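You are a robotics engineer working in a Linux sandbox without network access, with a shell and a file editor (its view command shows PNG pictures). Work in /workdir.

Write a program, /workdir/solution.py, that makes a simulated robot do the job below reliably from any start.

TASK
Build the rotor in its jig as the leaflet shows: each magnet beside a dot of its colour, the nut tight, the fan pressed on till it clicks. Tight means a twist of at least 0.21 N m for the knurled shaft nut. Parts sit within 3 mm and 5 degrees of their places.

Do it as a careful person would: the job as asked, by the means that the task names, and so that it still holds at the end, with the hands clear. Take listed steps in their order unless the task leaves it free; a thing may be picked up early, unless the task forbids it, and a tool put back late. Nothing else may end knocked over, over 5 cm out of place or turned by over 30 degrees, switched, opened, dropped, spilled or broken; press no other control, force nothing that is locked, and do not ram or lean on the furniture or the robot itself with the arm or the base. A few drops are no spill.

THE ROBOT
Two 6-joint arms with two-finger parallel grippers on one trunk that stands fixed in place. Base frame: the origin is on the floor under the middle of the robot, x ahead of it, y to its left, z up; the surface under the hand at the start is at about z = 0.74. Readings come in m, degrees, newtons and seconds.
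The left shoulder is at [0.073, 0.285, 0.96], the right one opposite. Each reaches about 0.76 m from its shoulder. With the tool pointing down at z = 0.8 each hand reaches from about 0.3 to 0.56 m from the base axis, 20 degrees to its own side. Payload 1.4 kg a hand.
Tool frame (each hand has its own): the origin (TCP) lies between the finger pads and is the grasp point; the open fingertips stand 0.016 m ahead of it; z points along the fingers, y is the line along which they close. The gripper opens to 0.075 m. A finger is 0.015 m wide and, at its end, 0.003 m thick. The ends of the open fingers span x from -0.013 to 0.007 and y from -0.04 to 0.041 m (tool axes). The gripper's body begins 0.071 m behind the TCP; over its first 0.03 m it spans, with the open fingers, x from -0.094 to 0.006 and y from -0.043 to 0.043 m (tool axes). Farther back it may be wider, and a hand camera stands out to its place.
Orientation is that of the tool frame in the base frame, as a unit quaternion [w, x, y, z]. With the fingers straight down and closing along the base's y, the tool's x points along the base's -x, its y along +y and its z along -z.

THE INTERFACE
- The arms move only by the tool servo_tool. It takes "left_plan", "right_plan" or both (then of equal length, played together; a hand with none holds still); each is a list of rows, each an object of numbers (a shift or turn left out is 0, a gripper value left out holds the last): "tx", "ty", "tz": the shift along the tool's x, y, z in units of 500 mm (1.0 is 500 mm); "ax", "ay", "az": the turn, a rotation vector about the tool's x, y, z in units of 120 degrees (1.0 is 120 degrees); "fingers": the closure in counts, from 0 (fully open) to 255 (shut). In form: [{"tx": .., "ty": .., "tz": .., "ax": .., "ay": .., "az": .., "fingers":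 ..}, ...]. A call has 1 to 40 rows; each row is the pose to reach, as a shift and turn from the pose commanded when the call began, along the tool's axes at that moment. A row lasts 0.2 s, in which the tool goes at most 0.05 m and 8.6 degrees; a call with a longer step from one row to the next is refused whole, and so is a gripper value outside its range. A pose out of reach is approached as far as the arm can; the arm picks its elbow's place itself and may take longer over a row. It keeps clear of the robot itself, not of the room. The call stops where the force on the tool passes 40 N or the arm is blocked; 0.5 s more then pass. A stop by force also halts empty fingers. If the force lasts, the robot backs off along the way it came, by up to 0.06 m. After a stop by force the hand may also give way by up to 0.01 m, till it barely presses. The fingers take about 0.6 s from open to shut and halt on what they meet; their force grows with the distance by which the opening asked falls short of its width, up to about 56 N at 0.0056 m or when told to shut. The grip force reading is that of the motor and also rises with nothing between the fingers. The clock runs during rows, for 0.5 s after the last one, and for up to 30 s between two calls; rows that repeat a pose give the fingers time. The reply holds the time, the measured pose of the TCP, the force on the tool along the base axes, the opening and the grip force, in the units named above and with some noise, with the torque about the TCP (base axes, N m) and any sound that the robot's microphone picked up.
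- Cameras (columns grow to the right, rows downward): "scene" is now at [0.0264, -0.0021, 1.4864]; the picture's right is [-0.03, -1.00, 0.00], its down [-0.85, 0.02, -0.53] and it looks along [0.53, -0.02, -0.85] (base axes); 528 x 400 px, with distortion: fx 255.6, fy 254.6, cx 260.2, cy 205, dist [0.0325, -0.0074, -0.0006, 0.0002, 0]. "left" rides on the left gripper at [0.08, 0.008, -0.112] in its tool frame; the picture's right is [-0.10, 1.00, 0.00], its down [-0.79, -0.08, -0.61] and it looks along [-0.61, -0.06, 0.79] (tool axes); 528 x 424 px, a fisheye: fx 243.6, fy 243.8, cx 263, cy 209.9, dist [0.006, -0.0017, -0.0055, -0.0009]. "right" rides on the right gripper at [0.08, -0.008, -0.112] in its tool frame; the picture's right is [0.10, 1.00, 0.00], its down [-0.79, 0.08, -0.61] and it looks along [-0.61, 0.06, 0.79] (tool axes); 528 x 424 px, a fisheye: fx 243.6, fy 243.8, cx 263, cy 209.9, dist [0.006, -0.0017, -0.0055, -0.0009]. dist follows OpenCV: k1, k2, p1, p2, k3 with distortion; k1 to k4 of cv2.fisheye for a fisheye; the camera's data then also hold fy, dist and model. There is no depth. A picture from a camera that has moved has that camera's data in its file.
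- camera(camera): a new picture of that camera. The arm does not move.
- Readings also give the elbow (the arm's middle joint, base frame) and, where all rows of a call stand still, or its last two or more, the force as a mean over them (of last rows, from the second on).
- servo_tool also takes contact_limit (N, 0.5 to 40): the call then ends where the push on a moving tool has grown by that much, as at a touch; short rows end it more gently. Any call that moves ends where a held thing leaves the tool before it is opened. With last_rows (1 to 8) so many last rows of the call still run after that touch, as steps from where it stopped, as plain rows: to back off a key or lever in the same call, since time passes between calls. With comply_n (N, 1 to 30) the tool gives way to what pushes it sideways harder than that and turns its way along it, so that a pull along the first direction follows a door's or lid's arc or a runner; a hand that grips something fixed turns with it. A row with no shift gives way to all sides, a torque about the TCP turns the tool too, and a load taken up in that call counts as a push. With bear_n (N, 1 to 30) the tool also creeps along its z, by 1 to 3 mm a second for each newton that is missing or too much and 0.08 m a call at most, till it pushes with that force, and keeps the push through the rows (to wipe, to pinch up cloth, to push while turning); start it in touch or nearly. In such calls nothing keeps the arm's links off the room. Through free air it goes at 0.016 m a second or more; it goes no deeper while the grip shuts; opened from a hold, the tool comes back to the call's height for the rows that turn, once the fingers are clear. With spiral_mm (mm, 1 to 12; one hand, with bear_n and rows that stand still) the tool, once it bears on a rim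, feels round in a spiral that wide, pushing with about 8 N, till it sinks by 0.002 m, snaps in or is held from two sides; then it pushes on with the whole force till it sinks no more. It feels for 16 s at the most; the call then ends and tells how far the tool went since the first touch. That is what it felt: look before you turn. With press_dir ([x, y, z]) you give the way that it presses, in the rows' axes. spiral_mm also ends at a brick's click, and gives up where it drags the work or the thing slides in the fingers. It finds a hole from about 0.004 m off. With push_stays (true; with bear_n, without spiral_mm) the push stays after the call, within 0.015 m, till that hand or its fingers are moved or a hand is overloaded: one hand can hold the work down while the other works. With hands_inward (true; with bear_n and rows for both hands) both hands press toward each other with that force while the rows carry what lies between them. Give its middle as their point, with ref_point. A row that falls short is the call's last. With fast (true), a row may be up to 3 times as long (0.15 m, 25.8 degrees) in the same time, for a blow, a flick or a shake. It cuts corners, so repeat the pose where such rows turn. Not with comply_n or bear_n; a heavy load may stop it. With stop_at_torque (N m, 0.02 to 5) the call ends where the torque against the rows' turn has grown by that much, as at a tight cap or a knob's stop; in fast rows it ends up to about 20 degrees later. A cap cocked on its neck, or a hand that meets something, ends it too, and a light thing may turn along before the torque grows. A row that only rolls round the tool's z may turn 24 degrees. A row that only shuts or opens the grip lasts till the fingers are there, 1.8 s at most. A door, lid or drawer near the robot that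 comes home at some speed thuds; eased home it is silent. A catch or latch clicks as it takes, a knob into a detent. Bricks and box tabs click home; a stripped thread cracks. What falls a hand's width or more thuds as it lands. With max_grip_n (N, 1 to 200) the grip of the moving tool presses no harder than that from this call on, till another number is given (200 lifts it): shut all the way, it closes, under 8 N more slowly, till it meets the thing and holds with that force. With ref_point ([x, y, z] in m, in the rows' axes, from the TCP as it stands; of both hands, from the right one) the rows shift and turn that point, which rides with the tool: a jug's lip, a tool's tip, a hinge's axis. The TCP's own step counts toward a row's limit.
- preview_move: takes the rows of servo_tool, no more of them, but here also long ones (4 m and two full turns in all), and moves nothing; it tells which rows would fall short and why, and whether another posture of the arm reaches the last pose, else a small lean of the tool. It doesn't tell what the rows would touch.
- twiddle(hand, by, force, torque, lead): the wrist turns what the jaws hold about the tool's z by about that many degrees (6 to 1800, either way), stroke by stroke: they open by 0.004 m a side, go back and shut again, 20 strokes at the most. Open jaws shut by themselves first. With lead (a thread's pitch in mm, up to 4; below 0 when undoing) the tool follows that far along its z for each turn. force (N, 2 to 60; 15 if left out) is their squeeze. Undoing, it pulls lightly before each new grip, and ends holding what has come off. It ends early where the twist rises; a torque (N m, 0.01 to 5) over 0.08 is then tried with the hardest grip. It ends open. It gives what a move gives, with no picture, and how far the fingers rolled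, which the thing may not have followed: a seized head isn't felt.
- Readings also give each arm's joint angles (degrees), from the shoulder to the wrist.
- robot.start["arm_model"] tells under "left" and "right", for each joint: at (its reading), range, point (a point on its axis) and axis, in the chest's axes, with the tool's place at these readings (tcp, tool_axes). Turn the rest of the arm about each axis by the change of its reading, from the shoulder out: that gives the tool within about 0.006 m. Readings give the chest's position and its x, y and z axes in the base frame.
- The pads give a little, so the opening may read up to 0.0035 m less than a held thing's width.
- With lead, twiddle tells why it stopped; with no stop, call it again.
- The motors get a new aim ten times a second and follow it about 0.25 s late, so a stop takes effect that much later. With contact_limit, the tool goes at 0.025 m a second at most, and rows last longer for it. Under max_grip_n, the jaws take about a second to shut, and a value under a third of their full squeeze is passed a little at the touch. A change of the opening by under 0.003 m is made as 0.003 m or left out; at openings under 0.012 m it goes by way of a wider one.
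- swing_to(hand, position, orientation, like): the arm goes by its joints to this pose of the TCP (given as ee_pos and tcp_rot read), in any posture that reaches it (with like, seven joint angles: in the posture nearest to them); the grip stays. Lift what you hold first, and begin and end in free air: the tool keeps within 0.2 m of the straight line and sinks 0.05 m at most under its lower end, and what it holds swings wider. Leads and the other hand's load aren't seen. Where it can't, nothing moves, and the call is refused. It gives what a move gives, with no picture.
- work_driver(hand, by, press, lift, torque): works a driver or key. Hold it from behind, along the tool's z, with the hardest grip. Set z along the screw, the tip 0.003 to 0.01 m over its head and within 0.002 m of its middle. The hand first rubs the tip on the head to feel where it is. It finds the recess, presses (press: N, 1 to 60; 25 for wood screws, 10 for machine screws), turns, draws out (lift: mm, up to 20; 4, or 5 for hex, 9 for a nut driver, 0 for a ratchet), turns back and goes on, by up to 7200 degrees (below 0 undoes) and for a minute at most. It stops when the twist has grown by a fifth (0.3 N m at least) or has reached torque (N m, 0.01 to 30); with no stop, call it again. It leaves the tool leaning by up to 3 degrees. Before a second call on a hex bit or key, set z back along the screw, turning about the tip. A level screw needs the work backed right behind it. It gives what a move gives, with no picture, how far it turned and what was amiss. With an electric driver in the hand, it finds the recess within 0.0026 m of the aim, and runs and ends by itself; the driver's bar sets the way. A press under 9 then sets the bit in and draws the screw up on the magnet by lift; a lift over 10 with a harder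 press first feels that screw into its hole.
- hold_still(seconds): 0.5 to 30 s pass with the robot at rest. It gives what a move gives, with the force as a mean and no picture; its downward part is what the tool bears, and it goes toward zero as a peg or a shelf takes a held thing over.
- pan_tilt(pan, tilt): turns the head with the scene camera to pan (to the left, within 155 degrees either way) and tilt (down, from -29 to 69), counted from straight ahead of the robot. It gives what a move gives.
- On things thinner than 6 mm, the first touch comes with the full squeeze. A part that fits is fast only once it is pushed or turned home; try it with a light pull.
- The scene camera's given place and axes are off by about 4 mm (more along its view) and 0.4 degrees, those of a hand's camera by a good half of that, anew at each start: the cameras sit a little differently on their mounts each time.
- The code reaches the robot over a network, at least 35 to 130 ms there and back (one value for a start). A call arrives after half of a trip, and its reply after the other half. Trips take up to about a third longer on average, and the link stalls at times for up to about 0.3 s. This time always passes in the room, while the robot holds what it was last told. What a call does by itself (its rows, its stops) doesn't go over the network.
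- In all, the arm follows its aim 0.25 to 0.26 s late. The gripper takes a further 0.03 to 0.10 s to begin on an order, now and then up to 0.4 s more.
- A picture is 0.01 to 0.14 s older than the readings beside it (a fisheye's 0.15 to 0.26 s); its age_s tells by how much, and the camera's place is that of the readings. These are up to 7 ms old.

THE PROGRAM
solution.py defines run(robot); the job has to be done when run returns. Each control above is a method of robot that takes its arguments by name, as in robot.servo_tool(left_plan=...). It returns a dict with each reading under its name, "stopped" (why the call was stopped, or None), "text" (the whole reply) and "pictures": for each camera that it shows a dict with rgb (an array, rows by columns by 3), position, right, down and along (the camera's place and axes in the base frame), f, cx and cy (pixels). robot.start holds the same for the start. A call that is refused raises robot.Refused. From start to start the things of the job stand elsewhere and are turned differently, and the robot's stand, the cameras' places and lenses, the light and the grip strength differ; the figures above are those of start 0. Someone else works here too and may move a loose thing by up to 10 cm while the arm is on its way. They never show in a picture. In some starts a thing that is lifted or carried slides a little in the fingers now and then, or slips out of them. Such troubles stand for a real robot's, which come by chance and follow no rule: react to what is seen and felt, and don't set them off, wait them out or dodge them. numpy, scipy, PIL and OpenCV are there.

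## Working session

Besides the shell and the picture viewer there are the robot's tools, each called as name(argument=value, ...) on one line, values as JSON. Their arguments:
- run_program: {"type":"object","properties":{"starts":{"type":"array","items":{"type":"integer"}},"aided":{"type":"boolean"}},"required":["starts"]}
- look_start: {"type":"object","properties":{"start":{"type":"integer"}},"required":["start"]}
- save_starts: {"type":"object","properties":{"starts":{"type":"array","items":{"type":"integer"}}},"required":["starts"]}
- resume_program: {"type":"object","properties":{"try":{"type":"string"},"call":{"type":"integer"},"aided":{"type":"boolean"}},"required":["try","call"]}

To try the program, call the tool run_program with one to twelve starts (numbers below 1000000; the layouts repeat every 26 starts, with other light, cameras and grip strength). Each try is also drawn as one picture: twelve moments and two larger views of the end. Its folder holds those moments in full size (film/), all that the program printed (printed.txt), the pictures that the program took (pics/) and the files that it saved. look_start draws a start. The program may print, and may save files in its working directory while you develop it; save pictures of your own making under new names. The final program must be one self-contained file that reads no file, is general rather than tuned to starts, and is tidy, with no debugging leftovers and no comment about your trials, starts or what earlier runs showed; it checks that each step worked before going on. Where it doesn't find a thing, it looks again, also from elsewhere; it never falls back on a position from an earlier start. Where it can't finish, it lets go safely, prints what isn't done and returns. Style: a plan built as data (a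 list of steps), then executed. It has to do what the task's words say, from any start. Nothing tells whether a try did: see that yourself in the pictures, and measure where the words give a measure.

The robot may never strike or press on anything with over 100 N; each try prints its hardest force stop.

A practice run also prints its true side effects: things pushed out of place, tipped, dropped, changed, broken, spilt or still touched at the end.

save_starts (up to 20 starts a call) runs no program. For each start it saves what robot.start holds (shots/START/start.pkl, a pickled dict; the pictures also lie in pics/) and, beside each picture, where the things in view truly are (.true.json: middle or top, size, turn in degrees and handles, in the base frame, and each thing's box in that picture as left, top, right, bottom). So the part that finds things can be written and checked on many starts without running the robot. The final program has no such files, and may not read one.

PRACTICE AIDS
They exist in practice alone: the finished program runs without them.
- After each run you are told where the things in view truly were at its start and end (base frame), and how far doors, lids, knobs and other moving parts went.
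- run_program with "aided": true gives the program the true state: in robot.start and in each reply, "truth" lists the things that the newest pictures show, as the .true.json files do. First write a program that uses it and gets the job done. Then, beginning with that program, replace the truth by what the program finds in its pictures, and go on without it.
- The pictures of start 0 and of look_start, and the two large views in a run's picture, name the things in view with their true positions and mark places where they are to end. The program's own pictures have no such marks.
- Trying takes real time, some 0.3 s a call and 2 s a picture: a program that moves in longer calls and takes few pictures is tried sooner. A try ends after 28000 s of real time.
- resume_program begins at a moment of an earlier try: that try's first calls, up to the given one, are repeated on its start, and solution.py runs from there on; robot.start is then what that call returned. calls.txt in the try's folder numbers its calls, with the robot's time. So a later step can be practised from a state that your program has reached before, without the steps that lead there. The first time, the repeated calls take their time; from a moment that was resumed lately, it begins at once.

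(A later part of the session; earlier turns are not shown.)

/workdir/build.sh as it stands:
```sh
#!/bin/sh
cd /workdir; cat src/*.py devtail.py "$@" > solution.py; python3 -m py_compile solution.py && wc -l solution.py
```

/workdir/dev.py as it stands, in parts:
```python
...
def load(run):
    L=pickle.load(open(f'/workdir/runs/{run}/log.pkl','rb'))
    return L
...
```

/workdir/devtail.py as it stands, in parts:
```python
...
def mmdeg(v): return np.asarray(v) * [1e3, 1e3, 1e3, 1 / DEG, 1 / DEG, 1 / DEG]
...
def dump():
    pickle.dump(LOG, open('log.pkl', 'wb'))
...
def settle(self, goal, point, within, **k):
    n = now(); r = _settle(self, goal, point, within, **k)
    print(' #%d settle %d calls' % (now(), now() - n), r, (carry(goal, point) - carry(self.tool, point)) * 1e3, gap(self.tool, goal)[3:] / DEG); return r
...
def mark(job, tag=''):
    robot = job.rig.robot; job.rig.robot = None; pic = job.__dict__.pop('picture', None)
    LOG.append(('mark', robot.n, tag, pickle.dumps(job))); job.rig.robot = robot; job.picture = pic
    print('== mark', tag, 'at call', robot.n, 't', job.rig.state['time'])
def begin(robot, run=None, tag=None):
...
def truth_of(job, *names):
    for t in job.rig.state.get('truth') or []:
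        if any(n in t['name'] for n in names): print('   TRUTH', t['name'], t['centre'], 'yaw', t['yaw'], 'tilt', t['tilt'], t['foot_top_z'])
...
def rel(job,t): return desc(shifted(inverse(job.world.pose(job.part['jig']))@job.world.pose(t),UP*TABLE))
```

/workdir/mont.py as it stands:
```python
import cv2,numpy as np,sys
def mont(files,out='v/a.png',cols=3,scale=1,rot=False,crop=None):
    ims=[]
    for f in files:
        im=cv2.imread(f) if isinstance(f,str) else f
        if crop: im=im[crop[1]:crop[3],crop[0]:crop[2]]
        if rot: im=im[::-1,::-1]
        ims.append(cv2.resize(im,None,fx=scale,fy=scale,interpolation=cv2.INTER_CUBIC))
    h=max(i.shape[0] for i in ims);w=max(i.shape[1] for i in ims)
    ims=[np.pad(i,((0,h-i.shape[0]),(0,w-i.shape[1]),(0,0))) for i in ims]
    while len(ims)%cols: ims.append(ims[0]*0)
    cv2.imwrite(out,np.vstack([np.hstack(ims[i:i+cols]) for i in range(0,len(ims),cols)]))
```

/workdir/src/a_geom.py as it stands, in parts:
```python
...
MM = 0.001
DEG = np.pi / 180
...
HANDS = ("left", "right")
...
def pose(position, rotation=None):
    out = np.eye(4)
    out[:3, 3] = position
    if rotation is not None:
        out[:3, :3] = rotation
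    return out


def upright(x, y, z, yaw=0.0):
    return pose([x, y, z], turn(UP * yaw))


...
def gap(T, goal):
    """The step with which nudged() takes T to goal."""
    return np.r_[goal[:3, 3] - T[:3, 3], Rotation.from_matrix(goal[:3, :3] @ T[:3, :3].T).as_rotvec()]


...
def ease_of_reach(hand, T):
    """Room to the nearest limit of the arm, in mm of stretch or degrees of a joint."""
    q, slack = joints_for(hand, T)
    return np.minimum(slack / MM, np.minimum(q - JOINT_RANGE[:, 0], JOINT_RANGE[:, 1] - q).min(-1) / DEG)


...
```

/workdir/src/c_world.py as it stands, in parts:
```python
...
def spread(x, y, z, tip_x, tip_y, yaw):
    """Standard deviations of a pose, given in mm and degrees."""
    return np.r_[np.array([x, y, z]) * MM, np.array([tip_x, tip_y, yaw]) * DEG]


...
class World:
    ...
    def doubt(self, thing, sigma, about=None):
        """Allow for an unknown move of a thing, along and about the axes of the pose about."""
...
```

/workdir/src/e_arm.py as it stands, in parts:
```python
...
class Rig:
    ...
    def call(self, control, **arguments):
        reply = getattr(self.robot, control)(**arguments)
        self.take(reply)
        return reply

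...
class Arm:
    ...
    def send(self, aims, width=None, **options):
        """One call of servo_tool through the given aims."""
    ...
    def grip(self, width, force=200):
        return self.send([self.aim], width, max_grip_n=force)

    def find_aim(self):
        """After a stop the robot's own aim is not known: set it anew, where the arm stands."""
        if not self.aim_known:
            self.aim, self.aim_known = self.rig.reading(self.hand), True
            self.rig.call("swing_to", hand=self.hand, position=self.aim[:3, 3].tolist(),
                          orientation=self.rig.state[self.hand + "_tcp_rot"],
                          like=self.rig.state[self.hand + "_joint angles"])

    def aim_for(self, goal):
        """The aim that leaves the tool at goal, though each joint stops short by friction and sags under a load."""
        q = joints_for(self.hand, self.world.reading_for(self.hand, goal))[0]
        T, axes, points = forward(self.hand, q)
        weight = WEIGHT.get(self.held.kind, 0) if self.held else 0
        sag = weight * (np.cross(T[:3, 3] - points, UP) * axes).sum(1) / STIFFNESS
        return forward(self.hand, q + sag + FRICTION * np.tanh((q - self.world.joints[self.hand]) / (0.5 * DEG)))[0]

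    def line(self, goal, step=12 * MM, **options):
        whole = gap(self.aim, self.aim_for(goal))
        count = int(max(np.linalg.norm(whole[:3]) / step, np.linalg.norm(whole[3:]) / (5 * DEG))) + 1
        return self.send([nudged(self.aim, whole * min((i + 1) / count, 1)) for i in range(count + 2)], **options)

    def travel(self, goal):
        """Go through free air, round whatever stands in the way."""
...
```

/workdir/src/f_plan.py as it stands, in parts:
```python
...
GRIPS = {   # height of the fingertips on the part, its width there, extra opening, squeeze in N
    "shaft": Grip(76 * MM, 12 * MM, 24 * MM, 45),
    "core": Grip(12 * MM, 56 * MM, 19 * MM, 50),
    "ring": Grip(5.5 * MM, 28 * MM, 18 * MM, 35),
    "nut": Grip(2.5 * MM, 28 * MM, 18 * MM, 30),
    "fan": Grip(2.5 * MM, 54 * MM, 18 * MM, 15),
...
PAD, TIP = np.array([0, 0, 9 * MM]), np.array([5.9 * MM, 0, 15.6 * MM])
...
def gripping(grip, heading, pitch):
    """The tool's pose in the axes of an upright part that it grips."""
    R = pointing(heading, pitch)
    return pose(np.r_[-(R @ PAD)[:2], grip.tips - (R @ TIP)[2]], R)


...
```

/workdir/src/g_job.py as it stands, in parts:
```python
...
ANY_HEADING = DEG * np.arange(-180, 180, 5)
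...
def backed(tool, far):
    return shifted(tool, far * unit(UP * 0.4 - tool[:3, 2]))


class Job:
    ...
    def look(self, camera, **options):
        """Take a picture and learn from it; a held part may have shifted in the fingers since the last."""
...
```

```bash
cd /workdir && cat src/d_find.py dev.py sv.py; ls runs; ls runs/023_start9; tail -40 runs/023_start9/printed.txt
```

```text
# ---------------------------------------------------------------- finding things in a picture

BENCH = np.array([[0.22, -0.58], [0.92, 0.58]])
LOOKS = {kind: (SHAPES[kind], [0]) for kind in ("jig", "stand", "fan", "ring", "nut")}
LOOKS["core"] = ([Drum(28, 0, 32, "iron", "iron side"), disc(24, 32, "plate"), disc(17, 32.1, "iron"),
                  disc(6.4, 32.2, "hole")], [0])
LOOKS["shaft"] = (SHAPES["shaft"][:-1], [0])
LOOKS["holder"] = (SHAPES["holder"] + [box((8, 2.5), 15, 37, "purple", "purple", at) for at in POCKETS],
                   DEG * np.arange(-174, 1, 6))


class View:
    """A picture from a known place, with the spot on the bench that lies behind each pixel."""

    def __init__(self, picture, camera):
        self.picture, self.camera, self.eye = picture, camera, camera[:3, 3]
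        uv = np.dstack(np.meshgrid(*map(np.arange, picture.rgb.shape[1::-1])))
        self.rays = (picture.directions(uv) @ camera[:3, :3].T).reshape(picture.rgb.shape)
        self.ground = self.level(self.rays, TABLE)
        self.bench = ((self.ground > BENCH[0]) & (self.ground < BENCH[1])).all(-1) & picture.holds(uv)
        self.colours = features(picture.rgb)
        green = self.bench & (self.colours[..., 1] < -0.25)
        self.colours -= np.median(self.colours[green], axis=0) if green.any() else PALETTE[0]

    def level(self, rays, z):
        return self.eye[:2] + rays[..., :2] * (z - self.eye[2]) / np.minimum(rays[..., 2:], -1e-6)

    def pixel(self, points):
        return self.picture.pixels((points - self.eye) @ self.camera[:3, :3])

    def window(self, shapes, T, margin):
        """The rows and columns that hold a body."""
        corners = np.array([s.middle + s.bound * way for s in shapes for way in np.r_[np.eye(3), -np.eye(3)]])
        uv = self.pixel(carry(T, corners))
        low, high = np.maximum(uv.min(0) - margin, 0).astype(int), np.maximum(uv.max(0) + margin + 1, 0).astype(int)
        return slice(low[1], high[1]), slice(low[0], high[0])

    def render(self, scene, window):
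        """The colours, less the bench's, and the owners that a scene would give in a window."""
        rays = self.rays[window]
        _, colour, owner = cast(scene, self.eye, rays.reshape(-1, 3))
        return (PALETTE - PALETTE[0])[colour].reshape(rays.shape), owner.reshape(rays.shape[:2])

    def blank(self, scene):
        """Paint over what is already explained."""
        hidden = self.render(scene, np.s_[:, :])[1] >= 0
        self.colours[(cv2.dilate(hidden.astype(np.uint8), np.ones((3, 3))) > 0) | ~self.bench] = 0

    def leaflet(self):
        """The leaflet's pose, from the lower edge of the largest bright patch."""
        bright = (self.bench & (self.colours[..., 0] > 0.45)).astype(np.uint8)
        _, labels, stats, _ = cv2.connectedComponentsWithStats(bright)
        sheet = labels == 1 + stats[1:, cv2.CC_STAT_AREA].argmax()
        columns = np.flatnonzero(sheet.any(0))
        x, y = self.ground[len(sheet) - 1 - sheet[::-1, columns].argmax(0), columns].T
        slope, start = siegelslopes(x, y)
        ends = y[np.abs(start + slope * y - x) < 10 * MM]
        middle = (ends.min() + ends.max()) / 2
        return upright(start + slope * middle, middle, TABLE, -np.arctan(slope))

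    def patches(self):
        """Middle and half size, in pixels, of each patch that isn't of the bench's colour."""
        odd = self.bench & (np.linalg.norm(cv2.blur(self.colours, (2, 2)) * [0.7, 1, 0.7], axis=-1) > 0.33)
        joined = cv2.morphologyEx(odd.astype(np.uint8), cv2.MORPH_CLOSE, np.ones((3, 3)))
        _, _, stats, _ = cv2.connectedComponentsWithStats(joined)
        return [(s[:2] + s[2:4] // 2, s[2:4] // 2) for s in stats[1:] if s[4] >= 12]

    def match(self, shapes, T, reach):
        """Slide the looks of a body over the picture; gives the best likeness and the pose there."""
        rows, columns = self.window(shapes, T, 3)
        template, owner = self.render([(shapes, T)], (rows, columns))
        if not (owner >= 0).any():
            return 0.0, T
        template = cv2.GaussianBlur(template, (0, 0), 0.8)
        mask = cv2.dilate((owner >= 0).astype(np.float32), np.ones((5, 5)))
        padded = np.pad(self.colours, ((reach[1],) * 2, (reach[0],) * 2, (0, 0)))
        area = padded[rows.start:, columns.start:][:len(mask) + 2 * reach[1], :mask.shape[1] + 2 * reach[0]]
        own = (template ** 2).sum()
        energy = cv2.matchTemplate((area ** 2).sum(-1), mask, cv2.TM_CCORR)
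        likeness = 2 * cv2.matchTemplate(area, template, cv2.TM_CCORR) / (own + energy)
        _, best, _, at = cv2.minMaxLoc(likeness)
        middle = carry(T, shapes[0].middle)
        ray = self.picture.directions(self.pixel(middle) + at - reach)[0] @ self.camera[:3, :3].T
        return best, shifted(T, np.r_[self.level(ray, middle[2]) - middle[:2], 0])

    def find(self, kinds):
        """The likeness and pose of one thing of each kind, no two of them in the same place."""
        places, fits = [], []
        for (u, v), half in self.patches():
            for k, kind in enumerate(kinds):
                shapes, yaws = LOOKS[kind]
                likeness, T = max((self.match(shapes, upright(*self.ground[v, u], TABLE, yaw), half + 6)
                                   for yaw in yaws), key=lambda fit: fit[0])
                at = self.pixel(carry(T, shapes[0].middle))
                place = next((i for i, other in enumerate(places) if np.linalg.norm(at - other) < 7), len(places))
                places[place:place + 1] = [at]
                fits.append((likeness, k, place, T))
        table = {(k, place): (likeness, T) for likeness, k, place, T in sorted(fits, key=lambda fit: fit[0])}
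        worth = [[table.get((k, place), [0])[0] for place in range(len(places) + len(kinds))] for k in range(len(kinds))]
        return {kinds[k]: table.get((k, place), (0, None)) for k, place in zip(*linear_sum_assignment(worth, True))}

    def choose(self, scenes, window):
        """For each of several scenes, how badly it explains the pixels on which they differ."""
        looks = np.array([cv2.GaussianBlur(self.render(scene, window)[0], (0, 0), 0.7) for scene in scenes])
        differ = looks.std(0).sum(-1) > 0.02
        error = self.colours[window][differ] - looks[:, differ]
        error -= np.median(error, axis=(0, 1))
        return np.minimum((error ** 2).sum(-1), 1.5).sum(1)

    def redness(self, points):
        """Above 0.4 on red paint and below -0.4 on blue."""
        rgb = self.picture.sample(((points - self.eye) @ self.camera[:3, :3])[None])[0] + 14
        return np.log(rgb[:, 0] / rgb[:, 2])
import os
os.environ['OMP_NUM_THREADS']=os.environ['OPENBLAS_NUM_THREADS']='1'
import glob,pickle
for f in sorted(glob.glob('/workdir/src/*.py')): exec(compile(open(f).read(),f,'exec'))
from mont import mont
np.set_printoptions(linewidth=200,precision=2,suppress=True)
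def overlay(scene,pic,C,scale=3,bodies=None,spacing=3,gamma=.75):
    O=Outline(scene,pic,C,[k for k in range(len(scene)) if any(s.outline for s in scene[k][0])] if bodies is None else bodies,spacing)
    im=cv2.resize((255*(pic.rgb/255.)**gamma).astype(np.uint8)[...,::-1],None,fx=scale,fy=scale,interpolation=cv2.INTER_CUBIC)
    for u in pic.pixels(O.ray@C[:3,:3]): cv2.circle(im,(int(round((u[0]+.5)*scale-.5)),int(round((u[1]+.5)*scale-.5))),1 if scale>2 else 0,(255,0,255),-1)
    return im
def start(s): return pickle.load(open(f'/workdir/shots/{s}/start.pkl','rb'))
def readpose(st,h):
    q=st[h+'_tcp_rot'];return pose(st[h+'_ee_pos'],Rotation.from_quat(q[1:]+q[:1]).as_matrix())
KIND={'collared shaft':'shaft','slotted core':'core','brass end ring':'ring','knurled shaft nut':'nut','cooling fan':'fan','magnet holder':'holder','shaft holder':'stand','red magnet':'red','blue magnet':'blue'}
def truthposes(T):
    out=[]
    for t in T:
        k=KIND.get(t['name'])
        if k: out.append((k,upright(*t['centre'][:2],t['foot_top_z'][0],(t['yaw']+(0 if k=='holder' else 90))*DEG)))
    return out
STAND={6:(.655,.19),10:(.605,.24),14:(.555,.14)}
def layout(s):
    import truth
    L=truthposes(truth.things(s%26))
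    if not any(k=='stand' for k,T in L): L.append(('stand',upright(*STAND[s%26],TABLE)))
    S=[T for k,T in L if k=='stand'][0]
    return [('jig',upright(S[0,3]-.07,S[1,3]-.14,TABLE))]+L
def mmdeg(v): return np.asarray(v)*[1e3,1e3,1e3,1/DEG,1/DEG,1/DEG]
def show(w,name,pic,scale=3,**k):
    im=overlay(w.scene(),pic,w.camera(name,pic,w.mean)[0],scale,**k)
    return im if name=='scene' else im[::-1,::-1]
def load(run):
    L=pickle.load(open(f'/workdir/runs/{run}/log.pkl','rb'))
    return L
def unpack(p): return Picture({**p,'rgb':cv2.imdecode(p['rgb'],1)})
import sys,types,io
class U(pickle.Unpickler):
    def find_class(self,m,n): return globals()[n] if m=='sol' else super().find_class(m,n)
def unp(b): return U(io.BytesIO(b)).load()
def looks(run):
    "yield (n,name,options,picture,before,after)"
    pic=None
    for e in load(run):
        if e[0]=='call' and e[4].get('pictures'): pic=e[4]['pictures']
        if e[0]=='obs': yield e[1],e[2],e[3],unpack(pic[e[2]]),e[4],e[5]
def findrun(r):
    return os.path.basename(sorted(glob.glob(f'/workdir/runs/{r}*'))[0])
# sv.py run n,n,.. [half] [scale] [raw|before|both] [focus kind]
from dev import *
run=findrun(sys.argv[1]);ns=[int(a) for a in sys.argv[2].split(',')]
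half=int(sys.argv[3]) if len(sys.argv)>3 else 100;scale=int(sys.argv[4]) if len(sys.argv)>4 else 3
mode=sys.argv[5] if len(sys.argv)>5 else 'after';focus=sys.argv[6] if len(sys.argv)>6 else None
ims=[]
for n,name,k,pic,b,a in looks(run):
    if n not in ns: continue
    w=unp(b if mode=='before' else a)
    if name!='scene': w.note(name,pic.told@inverse(MOUNT[name]))
    v=w.view(name,pic)
    p=carry(w.pose([t for t in w.things if t.kind==focus][0]),np.array([0,0,.02])) if focus else carry(w.tool(name),np.array([0.01,0,.03])) if name!='scene' else w.things[2].base[:3,3]
    u=v.pixel(p)
    for m in (['raw','after'] if mode=='both' else [mode]):
        im=overlay(w.scene(),pic,v.camera,scale,bodies=[] if m=='raw' else None)
        im=cv2.getRectSubPix(im,(2*half*scale,2*half*scale),(int(u[0]*scale),int(u[1]*scale)))
        im=np.ascontiguousarray(im if name=='scene' else im[::-1,::-1]);cv2.putText(im,str(n),(5,20),0,.7,(0,255,255),2);ims.append(im)
mont(ims,'v/a.png',cols=min(len(ims),max(1,1500//(2*half*scale))))
002_start1
004_start6
005_start6
006_start6
007_start6
008_start6
009_start0
009_start1
009_start2
009_start3
009_start4
009_start5
010_start9
011_start9
012_start9
013_start9
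014_start9
015_start0
015_start1
015_start2
015_start3
016_start9
017_start9
018_start0
018_start1
019_start1
020_start1
021_start9
022_start9
023_start9
calls.txt
film
film.png
log.pkl
pics
printed.txt
solution.py
== mark ringon at call 284 t 336.8
 #296 look left 0.2s [-0.14  1.4  -1.48  0.14  0.15  0.08] ho98 ji73 fa68 co26 ri32 nu100 re69 bl84 re94 bl83 held ring [-0.01  0.01  0.01 -0.   -0.    0.  ]
 #296 look left 0.1s [ 0.01  0.03 -0.05 -0.02 -0.   -0.  ] ho98 ji71 fa73 co23 ri36 nu100 re61 bl84 re94 bl83 held ring [-0.  0.  0. -0. -0.  0.]
(2.3 -1.2 87.4) tilt -0.0,0.5 yaw -10.4
   TRUTH brass end ring [0.536, 0.0, 0.834] yaw -65.0 tilt 1 [0.827, 0.841]
== mark ringlow at call 296 t 354.9
 #298 send l {'max_grip_n': np.int64(200)} t 357.5 F [-0.1, 0.3, -0.7] M [-0.01, -0.01, 0.01] w 46.1 g 0.1 None []
 #300 look left 0.2s [-0.53 -1.34 -0.09 -0.03 -0.03 -0.16] ho100 ji75 st100 co48 ri86 nu96 re76 bl83 re92 bl83
(1.1 -0.7 86.1) tilt 0.1,0.1 yaw -10.5
   TRUTH brass end ring [0.535, 0.0, 0.833] yaw -65.0 tilt 0 [0.827, 0.84]
== mark ring at call 300 t 359.9
nut (np.float64(1.1811928131553922), 'right', Grip(tips=0.0025, width=0.028, room=0.018000000000000002, force=30)) [ 0.54  0.05 -0.84]
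 #303 send r {'max_grip_n': np.int64(200)} t 367.7 F [2.5, -1.2, 0.5] M [0.0, 0.03, 0.03] w 45.8 g 0.0 None []
 #306 look right 0.2s [ 0.4   1.77  2.    0.28 -0.15  0.08] ho100 ji82 st66 fa94 co40 nu96 re82 bl93 re69 bl61
 #308 look right 0.3s [ 0.01  1.43  1.48  0.03 -0.13  0.08] ho96 ji69 st47 fa89 co31 nu85 re88 bl65 re63 bl66
 #309 settle 1 calls True [ 0.78  0.19 -0.99] [ 0.19  0.12 -0.21]
 #310 look right 0.1s [ 0.09 -0.11  0.05 -0.02 -0.   -0.02] ho96 ji69 st66 fa87 co33 nu85 re94 bl60 re66 bl70
 #311 send r {'max_grip_n': np.int64(30)} t 378.9 F [-2.5, -0.9, 1.1] M [-0.02, -0.05, 0.0] w 27.0 g 26.3 None []
 #313 look right 0.2s [-0.49  0.29 -0.68  0.03  0.14 -0.01] ho100 ji71 st80 fa97 co37 nu75 re95 bl71 re79 bl73 held nut [ 0.17  0.05  0.1  -0.05  0.4  -0.08]
 #317 look right 0.1s [ 0.03 -0.51  0.68  0.    0.   -0.02] ji77 st89 co55 nu64 held nut [ 0.13  0.11 -0.07  0.02  0.09 -0.01]
 #327 settle 10 calls False [1.52 0.41 2.15] [0.02 0.06 0.11]
 #328 look right 0.2s [ 0.37 -1.04 -0.21 -0.09  0.01 -0.08] ji81 st94 co63 nu64 held nut [ 0.03  0.06 -0.07  0.    0.08 -0.05]
 #332 settle 4 calls True [0.61 0.22 0.83] [-0.33  0.23  0.11]
 #333 look right 0.1s [ 0.38 -0.35  0.27 -0.01 -0.06 -0.03] ji75 st94 co55 nu60 held nut [ 0.12  0.09 -0.02  0.09 -0.04 -0.01]
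 #333 settle 0 calls True [0.15 0.14 0.72] [-0.37  0.17  0.15]
 #335 look right 0.1s [ 0.16  0.24  0.84  0.09 -0.07  0.01] ji74 st92 co60 nu69 held nut [ 0.01  0.04 -0.07  0.05  0.02 -0.03]
 #337 look right 0.1s [-0.1  -0.06 -0.01  0.    0.03 -0.01] ji78 st94 co58 nu63 held nut [ 0.02  0.03 -0.06  0.03  0.04 -0.01]
(1.6 1.1 125.3) tilt -0.0,0.1 yaw 29.4
   TRUTH knurled shaft nut [0.536, 0.001, 0.871] yaw -93.0 tilt 0 [0.865, 0.877]
== mark nuton at call 337 t 405.6
 #343 look right 0.2s [-0.43  0.37  0.1   0.03  0.06  0.08] ji82 st92 co50 nu40 held nut [ 0.  0. -0. -0.  0.  0.]
 #343 look right 0.1s [-0.01  0.    0.01 -0.    0.    0.  ] ji81 st92 co49 nu48 held nut [ 0.47  0.7  -0.72  1.79  0.07  0.2 ]
(0.5 1.1 106.9) tilt 0.4,-1.2 yaw 30.1
   TRUTH knurled shaft nut [0.534, 0.001, 0.853] yaw -93.0 tilt 1 [0.847, 0.86]
== mark nutlow at call 343 t 413.8
 #345 send r {'max_grip_n': np.int64(200)} t 416.4 F [0.0, 0.4, 0.6] M [-0.01, -0.01, -0.02] w 45.8 g 0.1 None []
 #347 look right 0.1s [-0.78  0.52 -0.25 -0.02  0.09  0.08] ji80 st94 co50 nu70
(0.8 -0.4 107.3) tilt 0.1,0.3 yaw 29.6
   TRUTH knurled shaft nut [0.535, 0.0, 0.853] yaw -93.0 tilt 0 [0.847, 0.859]
== mark nut at call 347 t 418.8
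```

View /workdir/runs/023_start9/film.png

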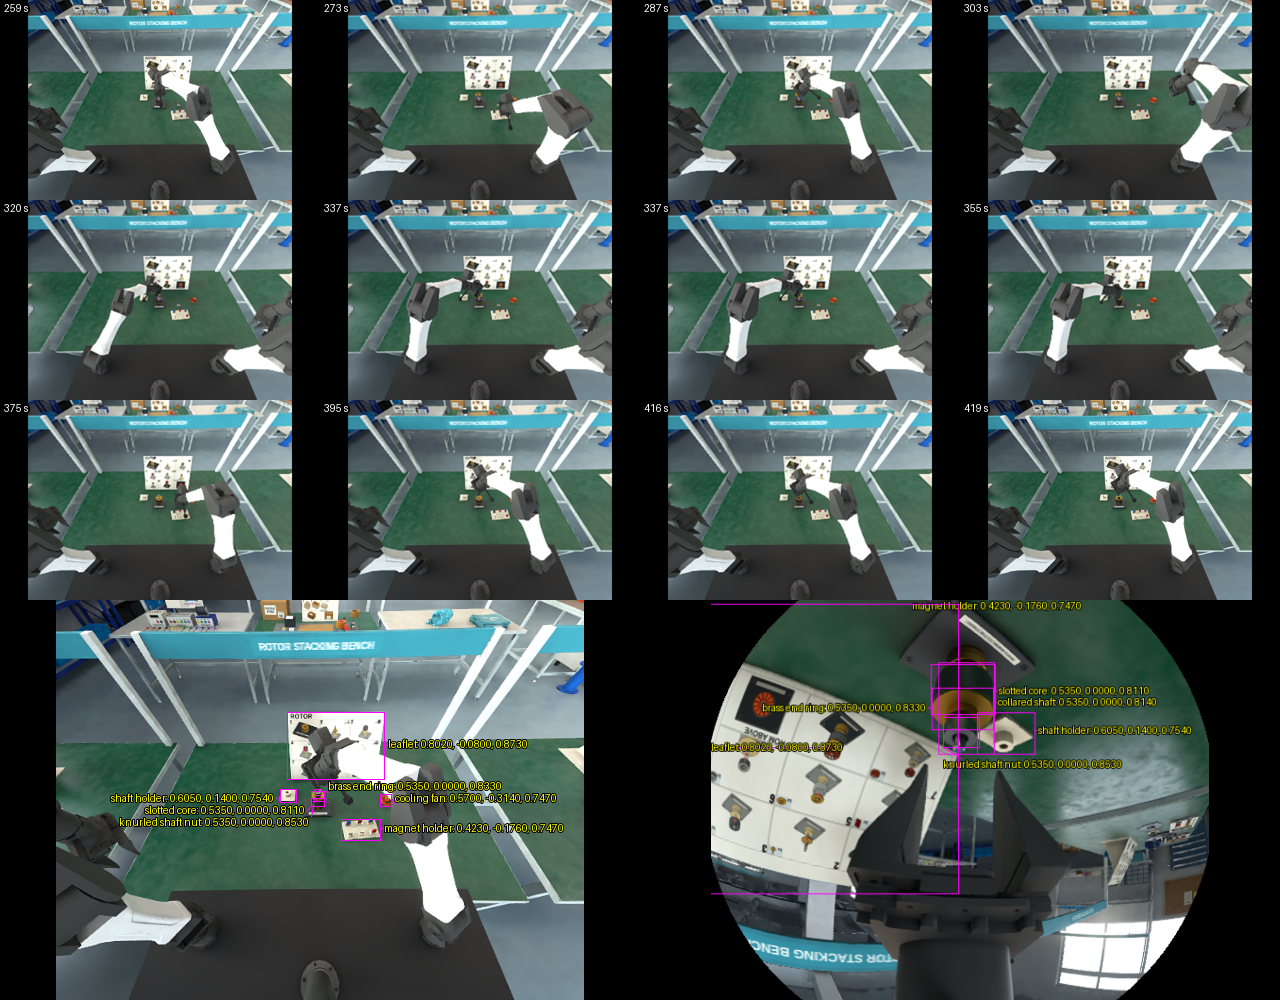

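```bash
cd /workdir && cat truth.py | head -30; python3 -c "
import json
print(json.dumps(json.load(open('start0/pics/000_scene.json')))[:600])
"; ls shots/9 shots/9/pics; python3 -c "
import json
for t in json.load(open('/workdir/shots/9/pics/'+[f for f in __import__('os').listdir('/workdir/shots/9/pics') if 'scene' in f and 'true' in f][0])): print(t)
" | cut -c1-400
```

```text
import json,numpy as np
def things(s):
    T={}
    for c in ['scene','right','left']:
        for t in json.load(open(f'/workdir/shots/{s}/pics/000_{c}.true.json'))['things']:
            T[(t['name'],tuple(t['centre']))]=t
    return list(T.values())
if __name__=='__main__':
    L=[]
    for s in range(26):
        T=things(s); H=[t for t in T if t['name']=='magnet holder']
        if not H: continue
        h=H[0];a=np.radians(h['yaw']);R=np.array([[np.cos(a),np.sin(a)],[-np.sin(a),np.cos(a)]])
        M=[(*(R@(np.array(t['centre'][:2])-h['centre'][:2])*1e3),t['name'][0],t['yaw']-h['yaw']) for t in T if t['name'].endswith('magnet')]
        M.sort(key=lambda m:(m[1]>0,m[0])); print(s,''.join(m[2] for m in M),[m[3] for m in M],end='; ')
        if len(M)==6: L.append([m[:2] for m in M])
    print(np.mean(L,0).round(2),np.std(L,0).round(2))
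{"position": [0.0264, -0.0021, 1.4864], "right": [-0.0291, -0.9996, 0.0], "down": [-0.8469, 0.0247, -0.5312], "along": [0.5309, -0.0155, -0.8473], "f": 255.6, "cx": 260.2, "cy": 205.0, "fy": 254.6, "dist": [0.0325, -0.0074, -0.0006, 0.0002, 0], "model": "radial", "age_s": 0.02}
shots/9:
pics
start.pkl

shots/9/pics:
000_left.json
000_left.png
000_left.true.json
000_right.json
000_right.png
000_right.true.json
000_scene.json
000_scene.png
000_scene.true.json
time_s
things
```

```bash
cd /workdir && cat > x8.py <<'EOF'
def run(robot):
    job=begin(robot,'023_start9','nut');w=job.world
    try:
        nut=job.part['nut'];grip=GRIPS['nut']._replace(tips=3.5*MM)
        axis=lambda h: upright(*w.pose(job.part['jig'])[:2,3],h)
        for hand in HANDS:
            for p in (15,20,25,30,35,40):
                T=np.array([axis(w.pose(nut)[2,3])@gripping(grip,h,p*DEG) for h in ANY_HEADING])
                ok=ease_of_reach(hand,T)>8
                print(hand,p,ok.sum()*5,ANY_HEADING[ok][[0,-1]]/DEG if ok.any() else '')
        arm=job.arms['right'];p=30*DEG
        T=np.array([axis(w.pose(nut)[2,3])@gripping(grip,h,p) for h in ANY_HEADING]);ok=ANY_HEADING[ease_of_reach('right',T)>10]
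        mid=(ok[0]+ok[-1])/2;half=min((ok[-1]-ok[0])/2,50*DEG);print('mid',mid/DEG,half/DEG)
        at=lambda h: upright(*w.pose(nut)[:3,3])@gripping(grip,h,p)
        arm.travel(backed(at(mid+half),30*MM));job.look('right')
        arm.line(at(mid+half))
        for i in range(8):
            job.look('right');print('nut',rel(job,nut));truth_of(job,'nut','ring','collared')
            arm.settle(at(mid+half),PAD,(1.2*MM,1*MM,2*DEG))
            arm.grip(0,20)
            hs=np.linspace(mid+half,mid-half,15)
            r=arm.send([arm.aim_for(at(h)) for h in [*hs[1:],hs[-1],hs[-1]]],stop_at_torque=0.3)
            print(' end of stroke',mmdeg(gap(arm.tool,at(mid-half))))
            arm.grip(44*MM)
            arm.find_aim()
            w.doubt(nut,spread(.3,.3,1,.3,.3,0))
            arm.send([arm.aim_for(at(h)) for h in [*hs[::-1],hs[0]]])
            mark(job,'s%d'%i)
    except Exception: traceback.print_exc()
    dump()
EOF
./build.sh x8.py
```

```text
1318 solution.py
```

resume_program(try="023_start9", call=347, aided=true)

```text
start 9: the program ran to its end; ended at 538 s after 66 calls; force stops 0; side effects: none; picture: runs/024_start9/film.png
truly, at the start (base frame, m): collared shaft middle [0.519, 0.345, 0.797], turned -77.0 degrees; slotted core middle [0.424, 0.107, 0.756], turned -126.0 degrees; brass end ring middle [0.643, 0.009, 0.747], turned -53.0 degrees; red magnet middle [0.394, -0.132, 0.761], turned -84.0 degrees; blue magnet middle [0.399, -0.179, 0.761], turned -84.0 degrees; red magnet middle [0.404, -0.225, 0.761], turned -84.0 degrees; blue magnet middle [0.442, -0.127, 0.761], turned -84.0 degrees; red magnet middle [0.447, -0.174, 0.761], turned -84.0 degrees; blue magnet middle [0.452, -0.22, 0.761], turned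 -84.0 degrees; knurled shaft nut middle [0.51, -0.173, 0.746], turned -123.0 degrees; cooling fan middle [0.57, -0.314, 0.747], turned 54.0 degrees; shaft holder middle [0.605, 0.14, 0.754], turned -90.0 degrees; magnet holder middle [0.423, -0.176, 0.747], turned -84.0 degrees
truly, at the end (base frame, m): collared shaft middle [0.535, 0.0, 0.814], turned -97.0 degrees; slotted core middle [0.535, 0.0, 0.811], turned -98.0 degrees; brass end ring middle [0.535, 0.0, 0.833], turned -73.0 degrees; knurled shaft nut middle [0.535, 0.0, 0.851], turned -168.0 degrees; shaft holder middle [0.605, 0.14, 0.754], turned -90.0 degrees; magnet holder middle [0.423, -0.176, 0.747], turned -84.0 degrees; leaflet middle [0.802, -0.08, 0.873], turned -91.0 degrees
42  0.66  0.04 -0.    0.05] ji63 st94 co46 nu67
nut (0.8 0.3 105.0) tilt -0.1,0.7 yaw 29.7
   TRUTH collared shaft [0.535, 0.0, 0.814] yaw -98.0 tilt 0 [0.757, 0.871]
   TRUTH brass end ring [0.535, 0.0, 0.833] yaw -73.0 tilt 0 [0.827, 0.84]
   TRUTH knurled shaft nut [0.535, 0.0, 0.852] yaw 130.0 tilt 0 [0.846, 0.858]
 #394 settle 1 calls True [-0.18 -0.29 -0.89] [-0.05  0.12 -0.08]
 #395 send r {'max_grip_n': np.int64(20)} t 501.6 F [-5.4, -1.9, -0.2] M [0.1, -0.09, 0.02] w 27.0 g 16.2 None []
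 #396 send r {'stop_at_torque': np.float64(0.3)} t 505.4 F [-3.9, -2.4, -0.1] M [0.04, 0.1, 0.08] w 27.0 g 16.5 None []
 end of stroke [ 1.03 -0.26  1.96 -0.17 -0.29  0.06]
 #397 send r {'max_grip_n': np.int64(200)} t 506.3 F [2.7, 1.6, 0.6] M [0.06, 0.0, 0.03] w 44.1 g 0.1 None []
== mark s5 at call 398 t 510.1
 #399 look right 0.2s [-0.05  0.24  0.65  0.05 -0.03  0.02] ji63 st94 co49 nu63
nut (0.8 0.5 104.5) tilt -0.1,0.7 yaw 29.7
   TRUTH collared shaft [0.535, 0.0, 0.814] yaw -98.0 tilt 0 [0.757, 0.871]
   TRUTH brass end ring [0.535, 0.0, 0.833] yaw -73.0 tilt 0 [0.827, 0.84]
   TRUTH knurled shaft nut [0.535, 0.0, 0.851] yaw 31.0 tilt 0 [0.845, 0.857]
 #401 settle 2 calls True [0.69 0.35 0.83] [ 0.07 -0.39  0.05]
 #402 send r {'max_grip_n': np.int64(20)} t 514.9 F [3.5, 2.1, 3.3] M [-0.04, 0.0, 0.05] w 27.3 g 15.7 None []
 #403 send r {'stop_at_torque': np.float64(0.3)} t 518.7 F [3.2, 3.1, 4.3] M [0.07, 0.02, 0.06] w 27.3 g 16.4 None []
 end of stroke [ 1.03 -0.31  3.09  0.2  -0.12  0.13]
 #404 send r {'max_grip_n': np.int64(200)} t 519.6 F [-2.5, -1.8, -0.7] M [0.0, -0.04, 0.0] w 44.1 g 0.1 None []
== mark s6 at call 405 t 523.4
 #406 look right 0.1s [-0.26  0.6   0.43  0.07 -0.01  0.05] ji64 st94 co49 nu66
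nut (0.7 0.6 104.3) tilt -0.1,0.7 yaw 29.7
   TRUTH collared shaft [0.535, 0.0, 0.814] yaw -97.0 tilt 0 [0.757, 0.871]
   TRUTH brass end ring [0.535, 0.0, 0.834] yaw -72.0 tilt 0 [0.827, 0.84]
   TRUTH knurled shaft nut [0.535, 0.0, 0.851] yaw -69.0 tilt 0 [0.845, 0.857]
 #409 settle 3 calls True [0.41 0.57 0.72] [ 0.03 -0.4  -0.05]
 #410 send r {'max_grip_n': np.int64(20)} t 529.2 F [-2.8, -2.0, -0.8] M [0.02, -0.01, 0.07] w 27.3 g 16.4 None []
 #411 send r {'stop_at_torque': np.float64(0.3)} t 533.0 F [2.9, 3.3, 6.0] M [0.03, 0.07, 0.06] w 27.0 g 16.4 None []
 end of stroke [ 0.66  0.69  1.65  0.09 -0.23  0.  ]
 #412 send r {'max_grip_n': np.int64(200)} t 534.0 F [2.8, 2.1, 0.6] M [0.03, 0.06, 0.03] w 44.1 g 0.0 None []
== mark s7 at call 413 t 537.8
```

```bash
cd /workdir && grep -v "look right\|TRUTH coll\|TRUTH brass" runs/024_start9/printed.txt | head -90; grep -c . runs/024_start9/printed.txt
```

```text
left 15 0 
left 20 0 
left 25 65 [-65.  -5.]
left 30 100 [-80.  15.]
left 35 120 [-90.  25.]
left 40 125 [-95.  25.]
right 15 0 
right 20 0 
right 25 80 [-5. 70.]
right 30 110 [-20.  85.]
right 35 120 [-25.  90.]
right 40 130 [-30.  95.]
mid 29.999999999999996 50.0
nut (0.6 -0.5 107.3) tilt 0.1,0.6 yaw 29.6
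   TRUTH knurled shaft nut [0.535, 0.0, 0.853] yaw -93.0 tilt 0 [0.847, 0.859]
 #358 settle 7 calls True [-0.35 -0.19 -0.06] [-0.29  0.14  0.32]
 #359 send r {'max_grip_n': np.int64(20)} t 433.2 F [4.1, 1.2, 0.3] M [-0.02, 0.0, 0.01] w 27.0 g 16.0 None []
 #360 send r {'stop_at_torque': np.float64(0.3)} t 436.9 F [-2.4, -2.3, 0.1] M [0.08, 0.02, 0.07] w 27.0 g 16.1 None []
 end of stroke [ 2.42 -2.34  2.03 -0.29 -0.4  -0.43]
 #361 send r {'max_grip_n': np.int64(200)} t 437.9 F [-2.1, -1.8, -0.1] M [0.0, 0.01, 0.05] w 44.1 g 0.1 None []
== mark s0 at call 362 t 441.7
nut (0.5 -0.4 106.8) tilt 0.1,0.6 yaw 29.6
   TRUTH knurled shaft nut [0.535, 0.0, 0.853] yaw 169.0 tilt 0 [0.847, 0.859]
 #367 settle 4 calls True [ 0.11 -0.25 -0.27] [ 0.1  -0.61 -0.24]
 #368 send r {'max_grip_n': np.int64(20)} t 448.6 F [-2.3, -1.6, 0.3] M [0.04, 0.02, 0.02] w 27.3 g 16.1 None []
 #369 send r {'stop_at_torque': np.float64(0.3)} t 452.4 F [-4.1, -3.1, 0.0] M [0.07, 0.03, 0.06] w 27.0 g 16.4 None []
 end of stroke [ 0.87 -0.05  0.93 -0.17 -0.17  0.16]
 #370 send r {'max_grip_n': np.int64(200)} t 453.4 F [4.7, 4.2, 0.2] M [0.01, 0.05, 0.03] w 44.1 g 0.1 None []
== mark s1 at call 371 t 457.1
nut (0.6 -0.2 106.3) tilt -0.0,0.6 yaw 29.6
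   TRUTH knurled shaft nut [0.535, 0.0, 0.853] yaw 69.0 tilt 0 [0.847, 0.859]
 #374 settle 2 calls True [ 0.24  0.32 -0.56] [ 0.05 -0.22 -0.1 ]
 #375 send r {'max_grip_n': np.int64(20)} t 462.2 F [2.8, 1.0, 4.5] M [-0.03, -0.04, 0.02] w 27.0 g 16.4 None []
 #376 send r {'stop_at_torque': np.float64(0.3)} t 466.0 F [-4.4, -3.0, 0.3] M [-0.01, 0.04, 0.07] w 27.0 g 16.7 None []
 end of stroke [ 0.56 -1.02  0.21  0.15 -0.12 -0.12]
 #377 send r {'max_grip_n': np.int64(200)} t 467.0 F [0.9, 0.6, 0.4] M [0.0, 0.01, 0.02] w 44.1 g 0.1 None []
== mark s2 at call 378 t 470.8
nut (0.7 0.0 105.9) tilt -0.0,0.7 yaw 29.7
   TRUTH knurled shaft nut [0.535, 0.0, 0.852] yaw -31.0 tilt 0 [0.846, 0.858]
 #380 settle 1 calls True [0.76 0.85 0.7 ] [ 0.15 -0.32  0.02]
 #381 send r {'max_grip_n': np.int64(20)} t 474.6 F [3.7, 1.6, 3.7] M [0.0, 0.08, 0.02] w 27.3 g 15.8 None []
 #382 send r {'stop_at_torque': np.float64(0.3)} t 478.4 F [-3.4, -2.7, 0.4] M [0.07, 0.08, 0.06] w 27.3 g 15.8 None []
 end of stroke [ 1.76 -0.7   3.06 -0.29 -0.52 -0.09]
 #383 send r {'max_grip_n': np.int64(200)} t 479.3 F [-5.0, -3.3, -0.2] M [0.05, -0.01, 0.02] w 44.4 g 0.1 None []
== mark s3 at call 384 t 483.1
nut (0.7 0.2 105.5) tilt -0.1,0.7 yaw 29.7
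   TRUTH knurled shaft nut [0.535, 0.0, 0.852] yaw -130.0 tilt 0 [0.846, 0.858]
 #388 settle 3 calls True [ 0.38  0.32 -0.04] [ 0.11 -0.65 -0.09]
 #389 send r {'max_grip_n': np.int64(20)} t 489.1 F [3.0, 1.2, 5.4] M [-0.03, 0.05, -0.01] w 27.3 g 16.2 None []
 #390 send r {'stop_at_torque': np.float64(0.3)} t 492.8 F [-4.6, -2.5, -0.4] M [0.01, -0.01, 0.04] w 27.0 g 16.9 None []
 end of stroke [ 1.1  -0.44  1.09 -0.04 -0.2   0.08]
 #391 send r {'max_grip_n': np.int64(200)} t 494.0 F [0.5, 1.7, 0.6] M [0.03, 0.02, 0.03] w 44.1 g 0.2 None []
== mark s4 at call 392 t 497.8
nut (0.8 0.3 105.0) tilt -0.1,0.7 yaw 29.7
   TRUTH knurled shaft nut [0.535, 0.0, 0.852] yaw 130.0 tilt 0 [0.846, 0.858]
 #394 settle 1 calls True [-0.18 -0.29 -0.89] [-0.05  0.12 -0.08]
 #395 send r {'max_grip_n': np.int64(20)} t 501.6 F [-5.4, -1.9, -0.2] M [0.1, -0.09, 0.02] w 27.0 g 16.2 None []
 #396 send r {'stop_at_torque': np.float64(0.3)} t 505.4 F [-3.9, -2.4, -0.1] M [0.04, 0.1, 0.08] w 27.0 g 16.5 None []
 end of stroke [ 1.03 -0.26  1.96 -0.17 -0.29  0.06]
 #397 send r {'max_grip_n': np.int64(200)} t 506.3 F [2.7, 1.6, 0.6] M [0.06, 0.0, 0.03] w 44.1 g 0.1 None []
== mark s5 at call 398 t 510.1
nut (0.8 0.5 104.5) tilt -0.1,0.7 yaw 29.7
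   TRUTH knurled shaft nut [0.535, 0.0, 0.851] yaw 31.0 tilt 0 [0.845, 0.857]
 #401 settle 2 calls True [0.69 0.35 0.83] [ 0.07 -0.39  0.05]
 #402 send r {'max_grip_n': np.int64(20)} t 514.9 F [3.5, 2.1, 3.3] M [-0.04, 0.0, 0.05] w 27.3 g 15.7 None []
 #403 send r {'stop_at_torque': np.float64(0.3)} t 518.7 F [3.2, 3.1, 4.3] M [0.07, 0.02, 0.06] w 27.3 g 16.4 None []
 end of stroke [ 1.03 -0.31  3.09  0.2  -0.12  0.13]
 #404 send r {'max_grip_n': np.int64(200)} t 519.6 F [-2.5, -1.8, -0.7] M [0.0, -0.04, 0.0] w 44.1 g 0.1 None []
== mark s6 at call 405 t 523.4
nut (0.7 0.6 104.3) tilt -0.1,0.7 yaw 29.7
   TRUTH knurled shaft nut [0.535, 0.0, 0.851] yaw -69.0 tilt 0 [0.845, 0.857]
 #409 settle 3 calls True [0.41 0.57 0.72] [ 0.03 -0.4  -0.05]
 #410 send r {'max_grip_n': np.int64(20)} t 529.2 F [-2.8, -2.0, -0.8] M [0.02, -0.01, 0.07] w 27.3 g 16.4 None []
 #411 send r {'stop_at_torque': np.float64(0.3)} t 533.0 F [2.9, 3.3, 6.0] M [0.03, 0.07, 0.06] w 27.0 g 16.4 None []
 end of stroke [ 0.66  0.69  1.65  0.09 -0.23  0.  ]
 #412 send r {'max_grip_n': np.int64(200)} t 534.0 F [2.8, 2.1, 0.6] M [0.03, 0.06, 0.03] w 44.1 g 0.0 None []
== mark s7 at call 413 t 537.8
102
```

```bash
cd /workdir && tail -3 runs/024_start9/calls.txt | cut -c1-200; cat > x8.py <<'EOF'
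def run(robot):
    job=begin(robot,'024_start9','s7');w=job.world
    try:
        nut=job.part['nut'];grip=GRIPS['nut']._replace(tips=3.5*MM)
        arm=job.arms['right'];p=30*DEG;mid=30*DEG;half=50*DEG
        at=lambda h: upright(*w.pose(nut)[:3,3])@gripping(grip,h,p)
        for i in range(8,20):
            job.look('right');print('nut',rel(job,nut));truth_of(job,'nut','ring')
            arm.settle(at(mid+half),PAD,(1.5*MM,1.2*MM,2*DEG),tries=4)
            arm.grip(0,20)
            hs=np.linspace(mid+half,mid-half,15)
            r=arm.send([arm.aim_for(at(h)) for h in [*hs[1:],hs[-1],hs[-1]]],stop_at_torque=0.3)
            print(' end of stroke',mmdeg(gap(arm.tool,at(mid-half))))
            if r['stopped'] or abs(r['right_torque'][2])>.2:
                print(r['text']);mark(job,'tight');job.look('right');truth_of(job,'nut','ring','collared');print(job.rig.call('hold_still',seconds=1)['text']);break
            arm.grip(44*MM)
            arm.find_aim()
            w.doubt(nut,spread(.3,.3,1,.3,.3,0))
            arm.send([arm.aim_for(at(h)) for h in [*hs[::-1],hs[0]]])
            mark(job,'s%d'%i)
    except Exception: traceback.print_exc()
    dump()
EOF
./build.sh x8.py
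```

```text
411 533.0 s servo_tool
412 534.0 s servo_tool
413 537.8 s servo_tool
1310 solution.py
```

resume_program(try="024_start9", call=413, aided=true)

```text
start 9: the program ran to its end; ended at 695 s after 78 calls; force stops 0; side effects: none; picture: runs/025_start9/film.png
truly, at the start (base frame, m): collared shaft middle [0.519, 0.345, 0.797], turned -77.0 degrees; slotted core middle [0.424, 0.107, 0.756], turned -126.0 degrees; brass end ring middle [0.643, 0.009, 0.747], turned -53.0 degrees; red magnet middle [0.394, -0.132, 0.761], turned -84.0 degrees; blue magnet middle [0.399, -0.179, 0.761], turned -84.0 degrees; red magnet middle [0.404, -0.225, 0.761], turned -84.0 degrees; blue magnet middle [0.442, -0.127, 0.761], turned -84.0 degrees; red magnet middle [0.447, -0.174, 0.761], turned -84.0 degrees; blue magnet middle [0.452, -0.22, 0.761], turned -84.0 degrees; knurled shaft nut middle [0.51, -0.173, 0.746], turned -123.0 degrees; cooling fan middle [0.57, -0.314, 0.747], turned 54.0 degrees; shaft holder middle [0.605, 0.14, 0.754], turned -90.0 degrees; magnet holder middle [0.423, -0.176, 0.747], turned -84.0 degrees
truly, at the end (base frame, m): collared shaft middle [0.535, 0.0, 0.814], turned -97.0 degrees; slotted core middle [0.535, 0.0, 0.811], turned -97.0 degrees; brass end ring middle [0.535, 0.0, 0.833], turned -88.0 degrees; knurled shaft nut middle [0.535, 0.0, 0.847], turned 79.0 degrees; shaft holder middle [0.605, 0.14, 0.754], turned -90.0 degrees; magnet holder middle [0.423, -0.176, 0.747], turned -84.0 degrees; leaflet middle [0.802, -0.08, 0.873], turned -91.0 degrees
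]
 end of stroke [0.63 0.11 2.12 0.   0.02 0.1 ]
 #470 send r {'max_grip_n': np.int64(200)} t 650.5 F [2.3, 1.9, 0.0] M [-0.01, 0.04, 0.02] w 44.4 g 0.0 None []
== mark s16 at call 471 t 654.4
 #472 look right 0.2s [-0.25  0.2   0.09  0.01  0.03  0.03] ji68 st91 co45 nu56
nut (0.9 0.2 100.9) tilt -0.0,1.1 yaw 29.8
   TRUTH brass end ring [0.535, 0.0, 0.833] yaw -88.0 tilt 0 [0.827, 0.84]
   TRUTH knurled shaft nut [0.535, 0.0, 0.848] yaw 18.0 tilt 0 [0.842, 0.854]
 #474 settle 2 calls True [-0.11 -0.14  0.18] [-0.16 -0.25 -0.17]
 #475 send r {'max_grip_n': np.int64(20)} t 659.7 F [-0.4, 0.3, 0.7] M [0.01, -0.05, 0.0] w 27.3 g 16.4 None []
 #476 send r {'stop_at_torque': np.float64(0.3)} t 664.0 F [1.6, 1.5, 4.9] M [0.04, 0.03, 0.06] w 27.3 g 16.8 None []
 end of stroke [ 0.42  0.02  1.13  0.05 -0.04  0.23]
 #477 send r {'max_grip_n': np.int64(200)} t 664.9 F [3.0, 2.0, -1.1] M [0.0, 0.02, -0.02] w 44.1 g 0.1 None []
== mark s17 at call 478 t 668.7
 #479 look right 0.2s [ 0.08  0.19  0.43  0.05 -0.03 -0.02] ji60 st89 co46 nu60
nut (0.7 0.1 100.4) tilt 0.0,1.1 yaw 29.8
   TRUTH brass end ring [0.535, 0.0, 0.833] yaw -88.0 tilt 0 [0.827, 0.84]
   TRUTH knurled shaft nut [0.535, 0.0, 0.847] yaw -82.0 tilt 0 [0.841, 0.853]
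 #481 settle 2 calls True [ 0.43  0.14 -0.53] [ 0.07 -0.34 -0.08]
 #482 send r {'max_grip_n': np.int64(20)} t 673.5 F [2.6, 1.3, 4.6] M [-0.01, 0.08, -0.02] w 27.0 g 16.5 None []
 #483 send r {'stop_at_torque': np.float64(0.3)} t 677.3 F [-5.0, -3.2, 0.7] M [0.06, 0.05, 0.07] w 27.0 g 16.6 None []
 end of stroke [ 0.72 -0.9   0.03  0.04 -0.22 -0.37]
 #484 send r {'max_grip_n': np.int64(200)} t 678.3 F [1.0, 0.7, 1.0] M [0.07, 0.02, 0.03] w 44.1 g 0.0 None []
== mark s18 at call 485 t 682.4
 #486 look right 0.2s [-0.4   0.17 -0.3  -0.02  0.06  0.05] ji62 st94 co48 nu65
nut (0.8 0.3 100.3) tilt -0.0,1.2 yaw 29.8
   TRUTH brass end ring [0.535, 0.0, 0.834] yaw -88.0 tilt 0 [0.827, 0.84]
   TRUTH knurled shaft nut [0.535, 0.0, 0.847] yaw 178.0 tilt 0 [0.841, 0.853]
 #487 settle 1 calls True [0.87 0.19 0.27] [-0.01 -0.25 -0.1 ]
 #488 send r {'max_grip_n': np.int64(20)} t 686.3 F [1.4, 1.7, 4.0] M [0.0, 0.05, 0.01] w 27.0 g 15.9 None []
 #489 send r {'stop_at_torque': np.float64(0.3)} t 690.1 F [2.6, 2.4, 7.5] M [-0.02, 0.05, 0.02] w 27.0 g 16.1 None []
 end of stroke [-0.13  0.88 -0.45  0.09  0.37 -0.03]
 #490 send r {'max_grip_n': np.int64(200)} t 691.0 F [-3.0, -2.9, -0.8] M [0.01, 0.0, 0.01] w 44.1 g 0.2 None []
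== mark s19 at call 491 t 694.8
```

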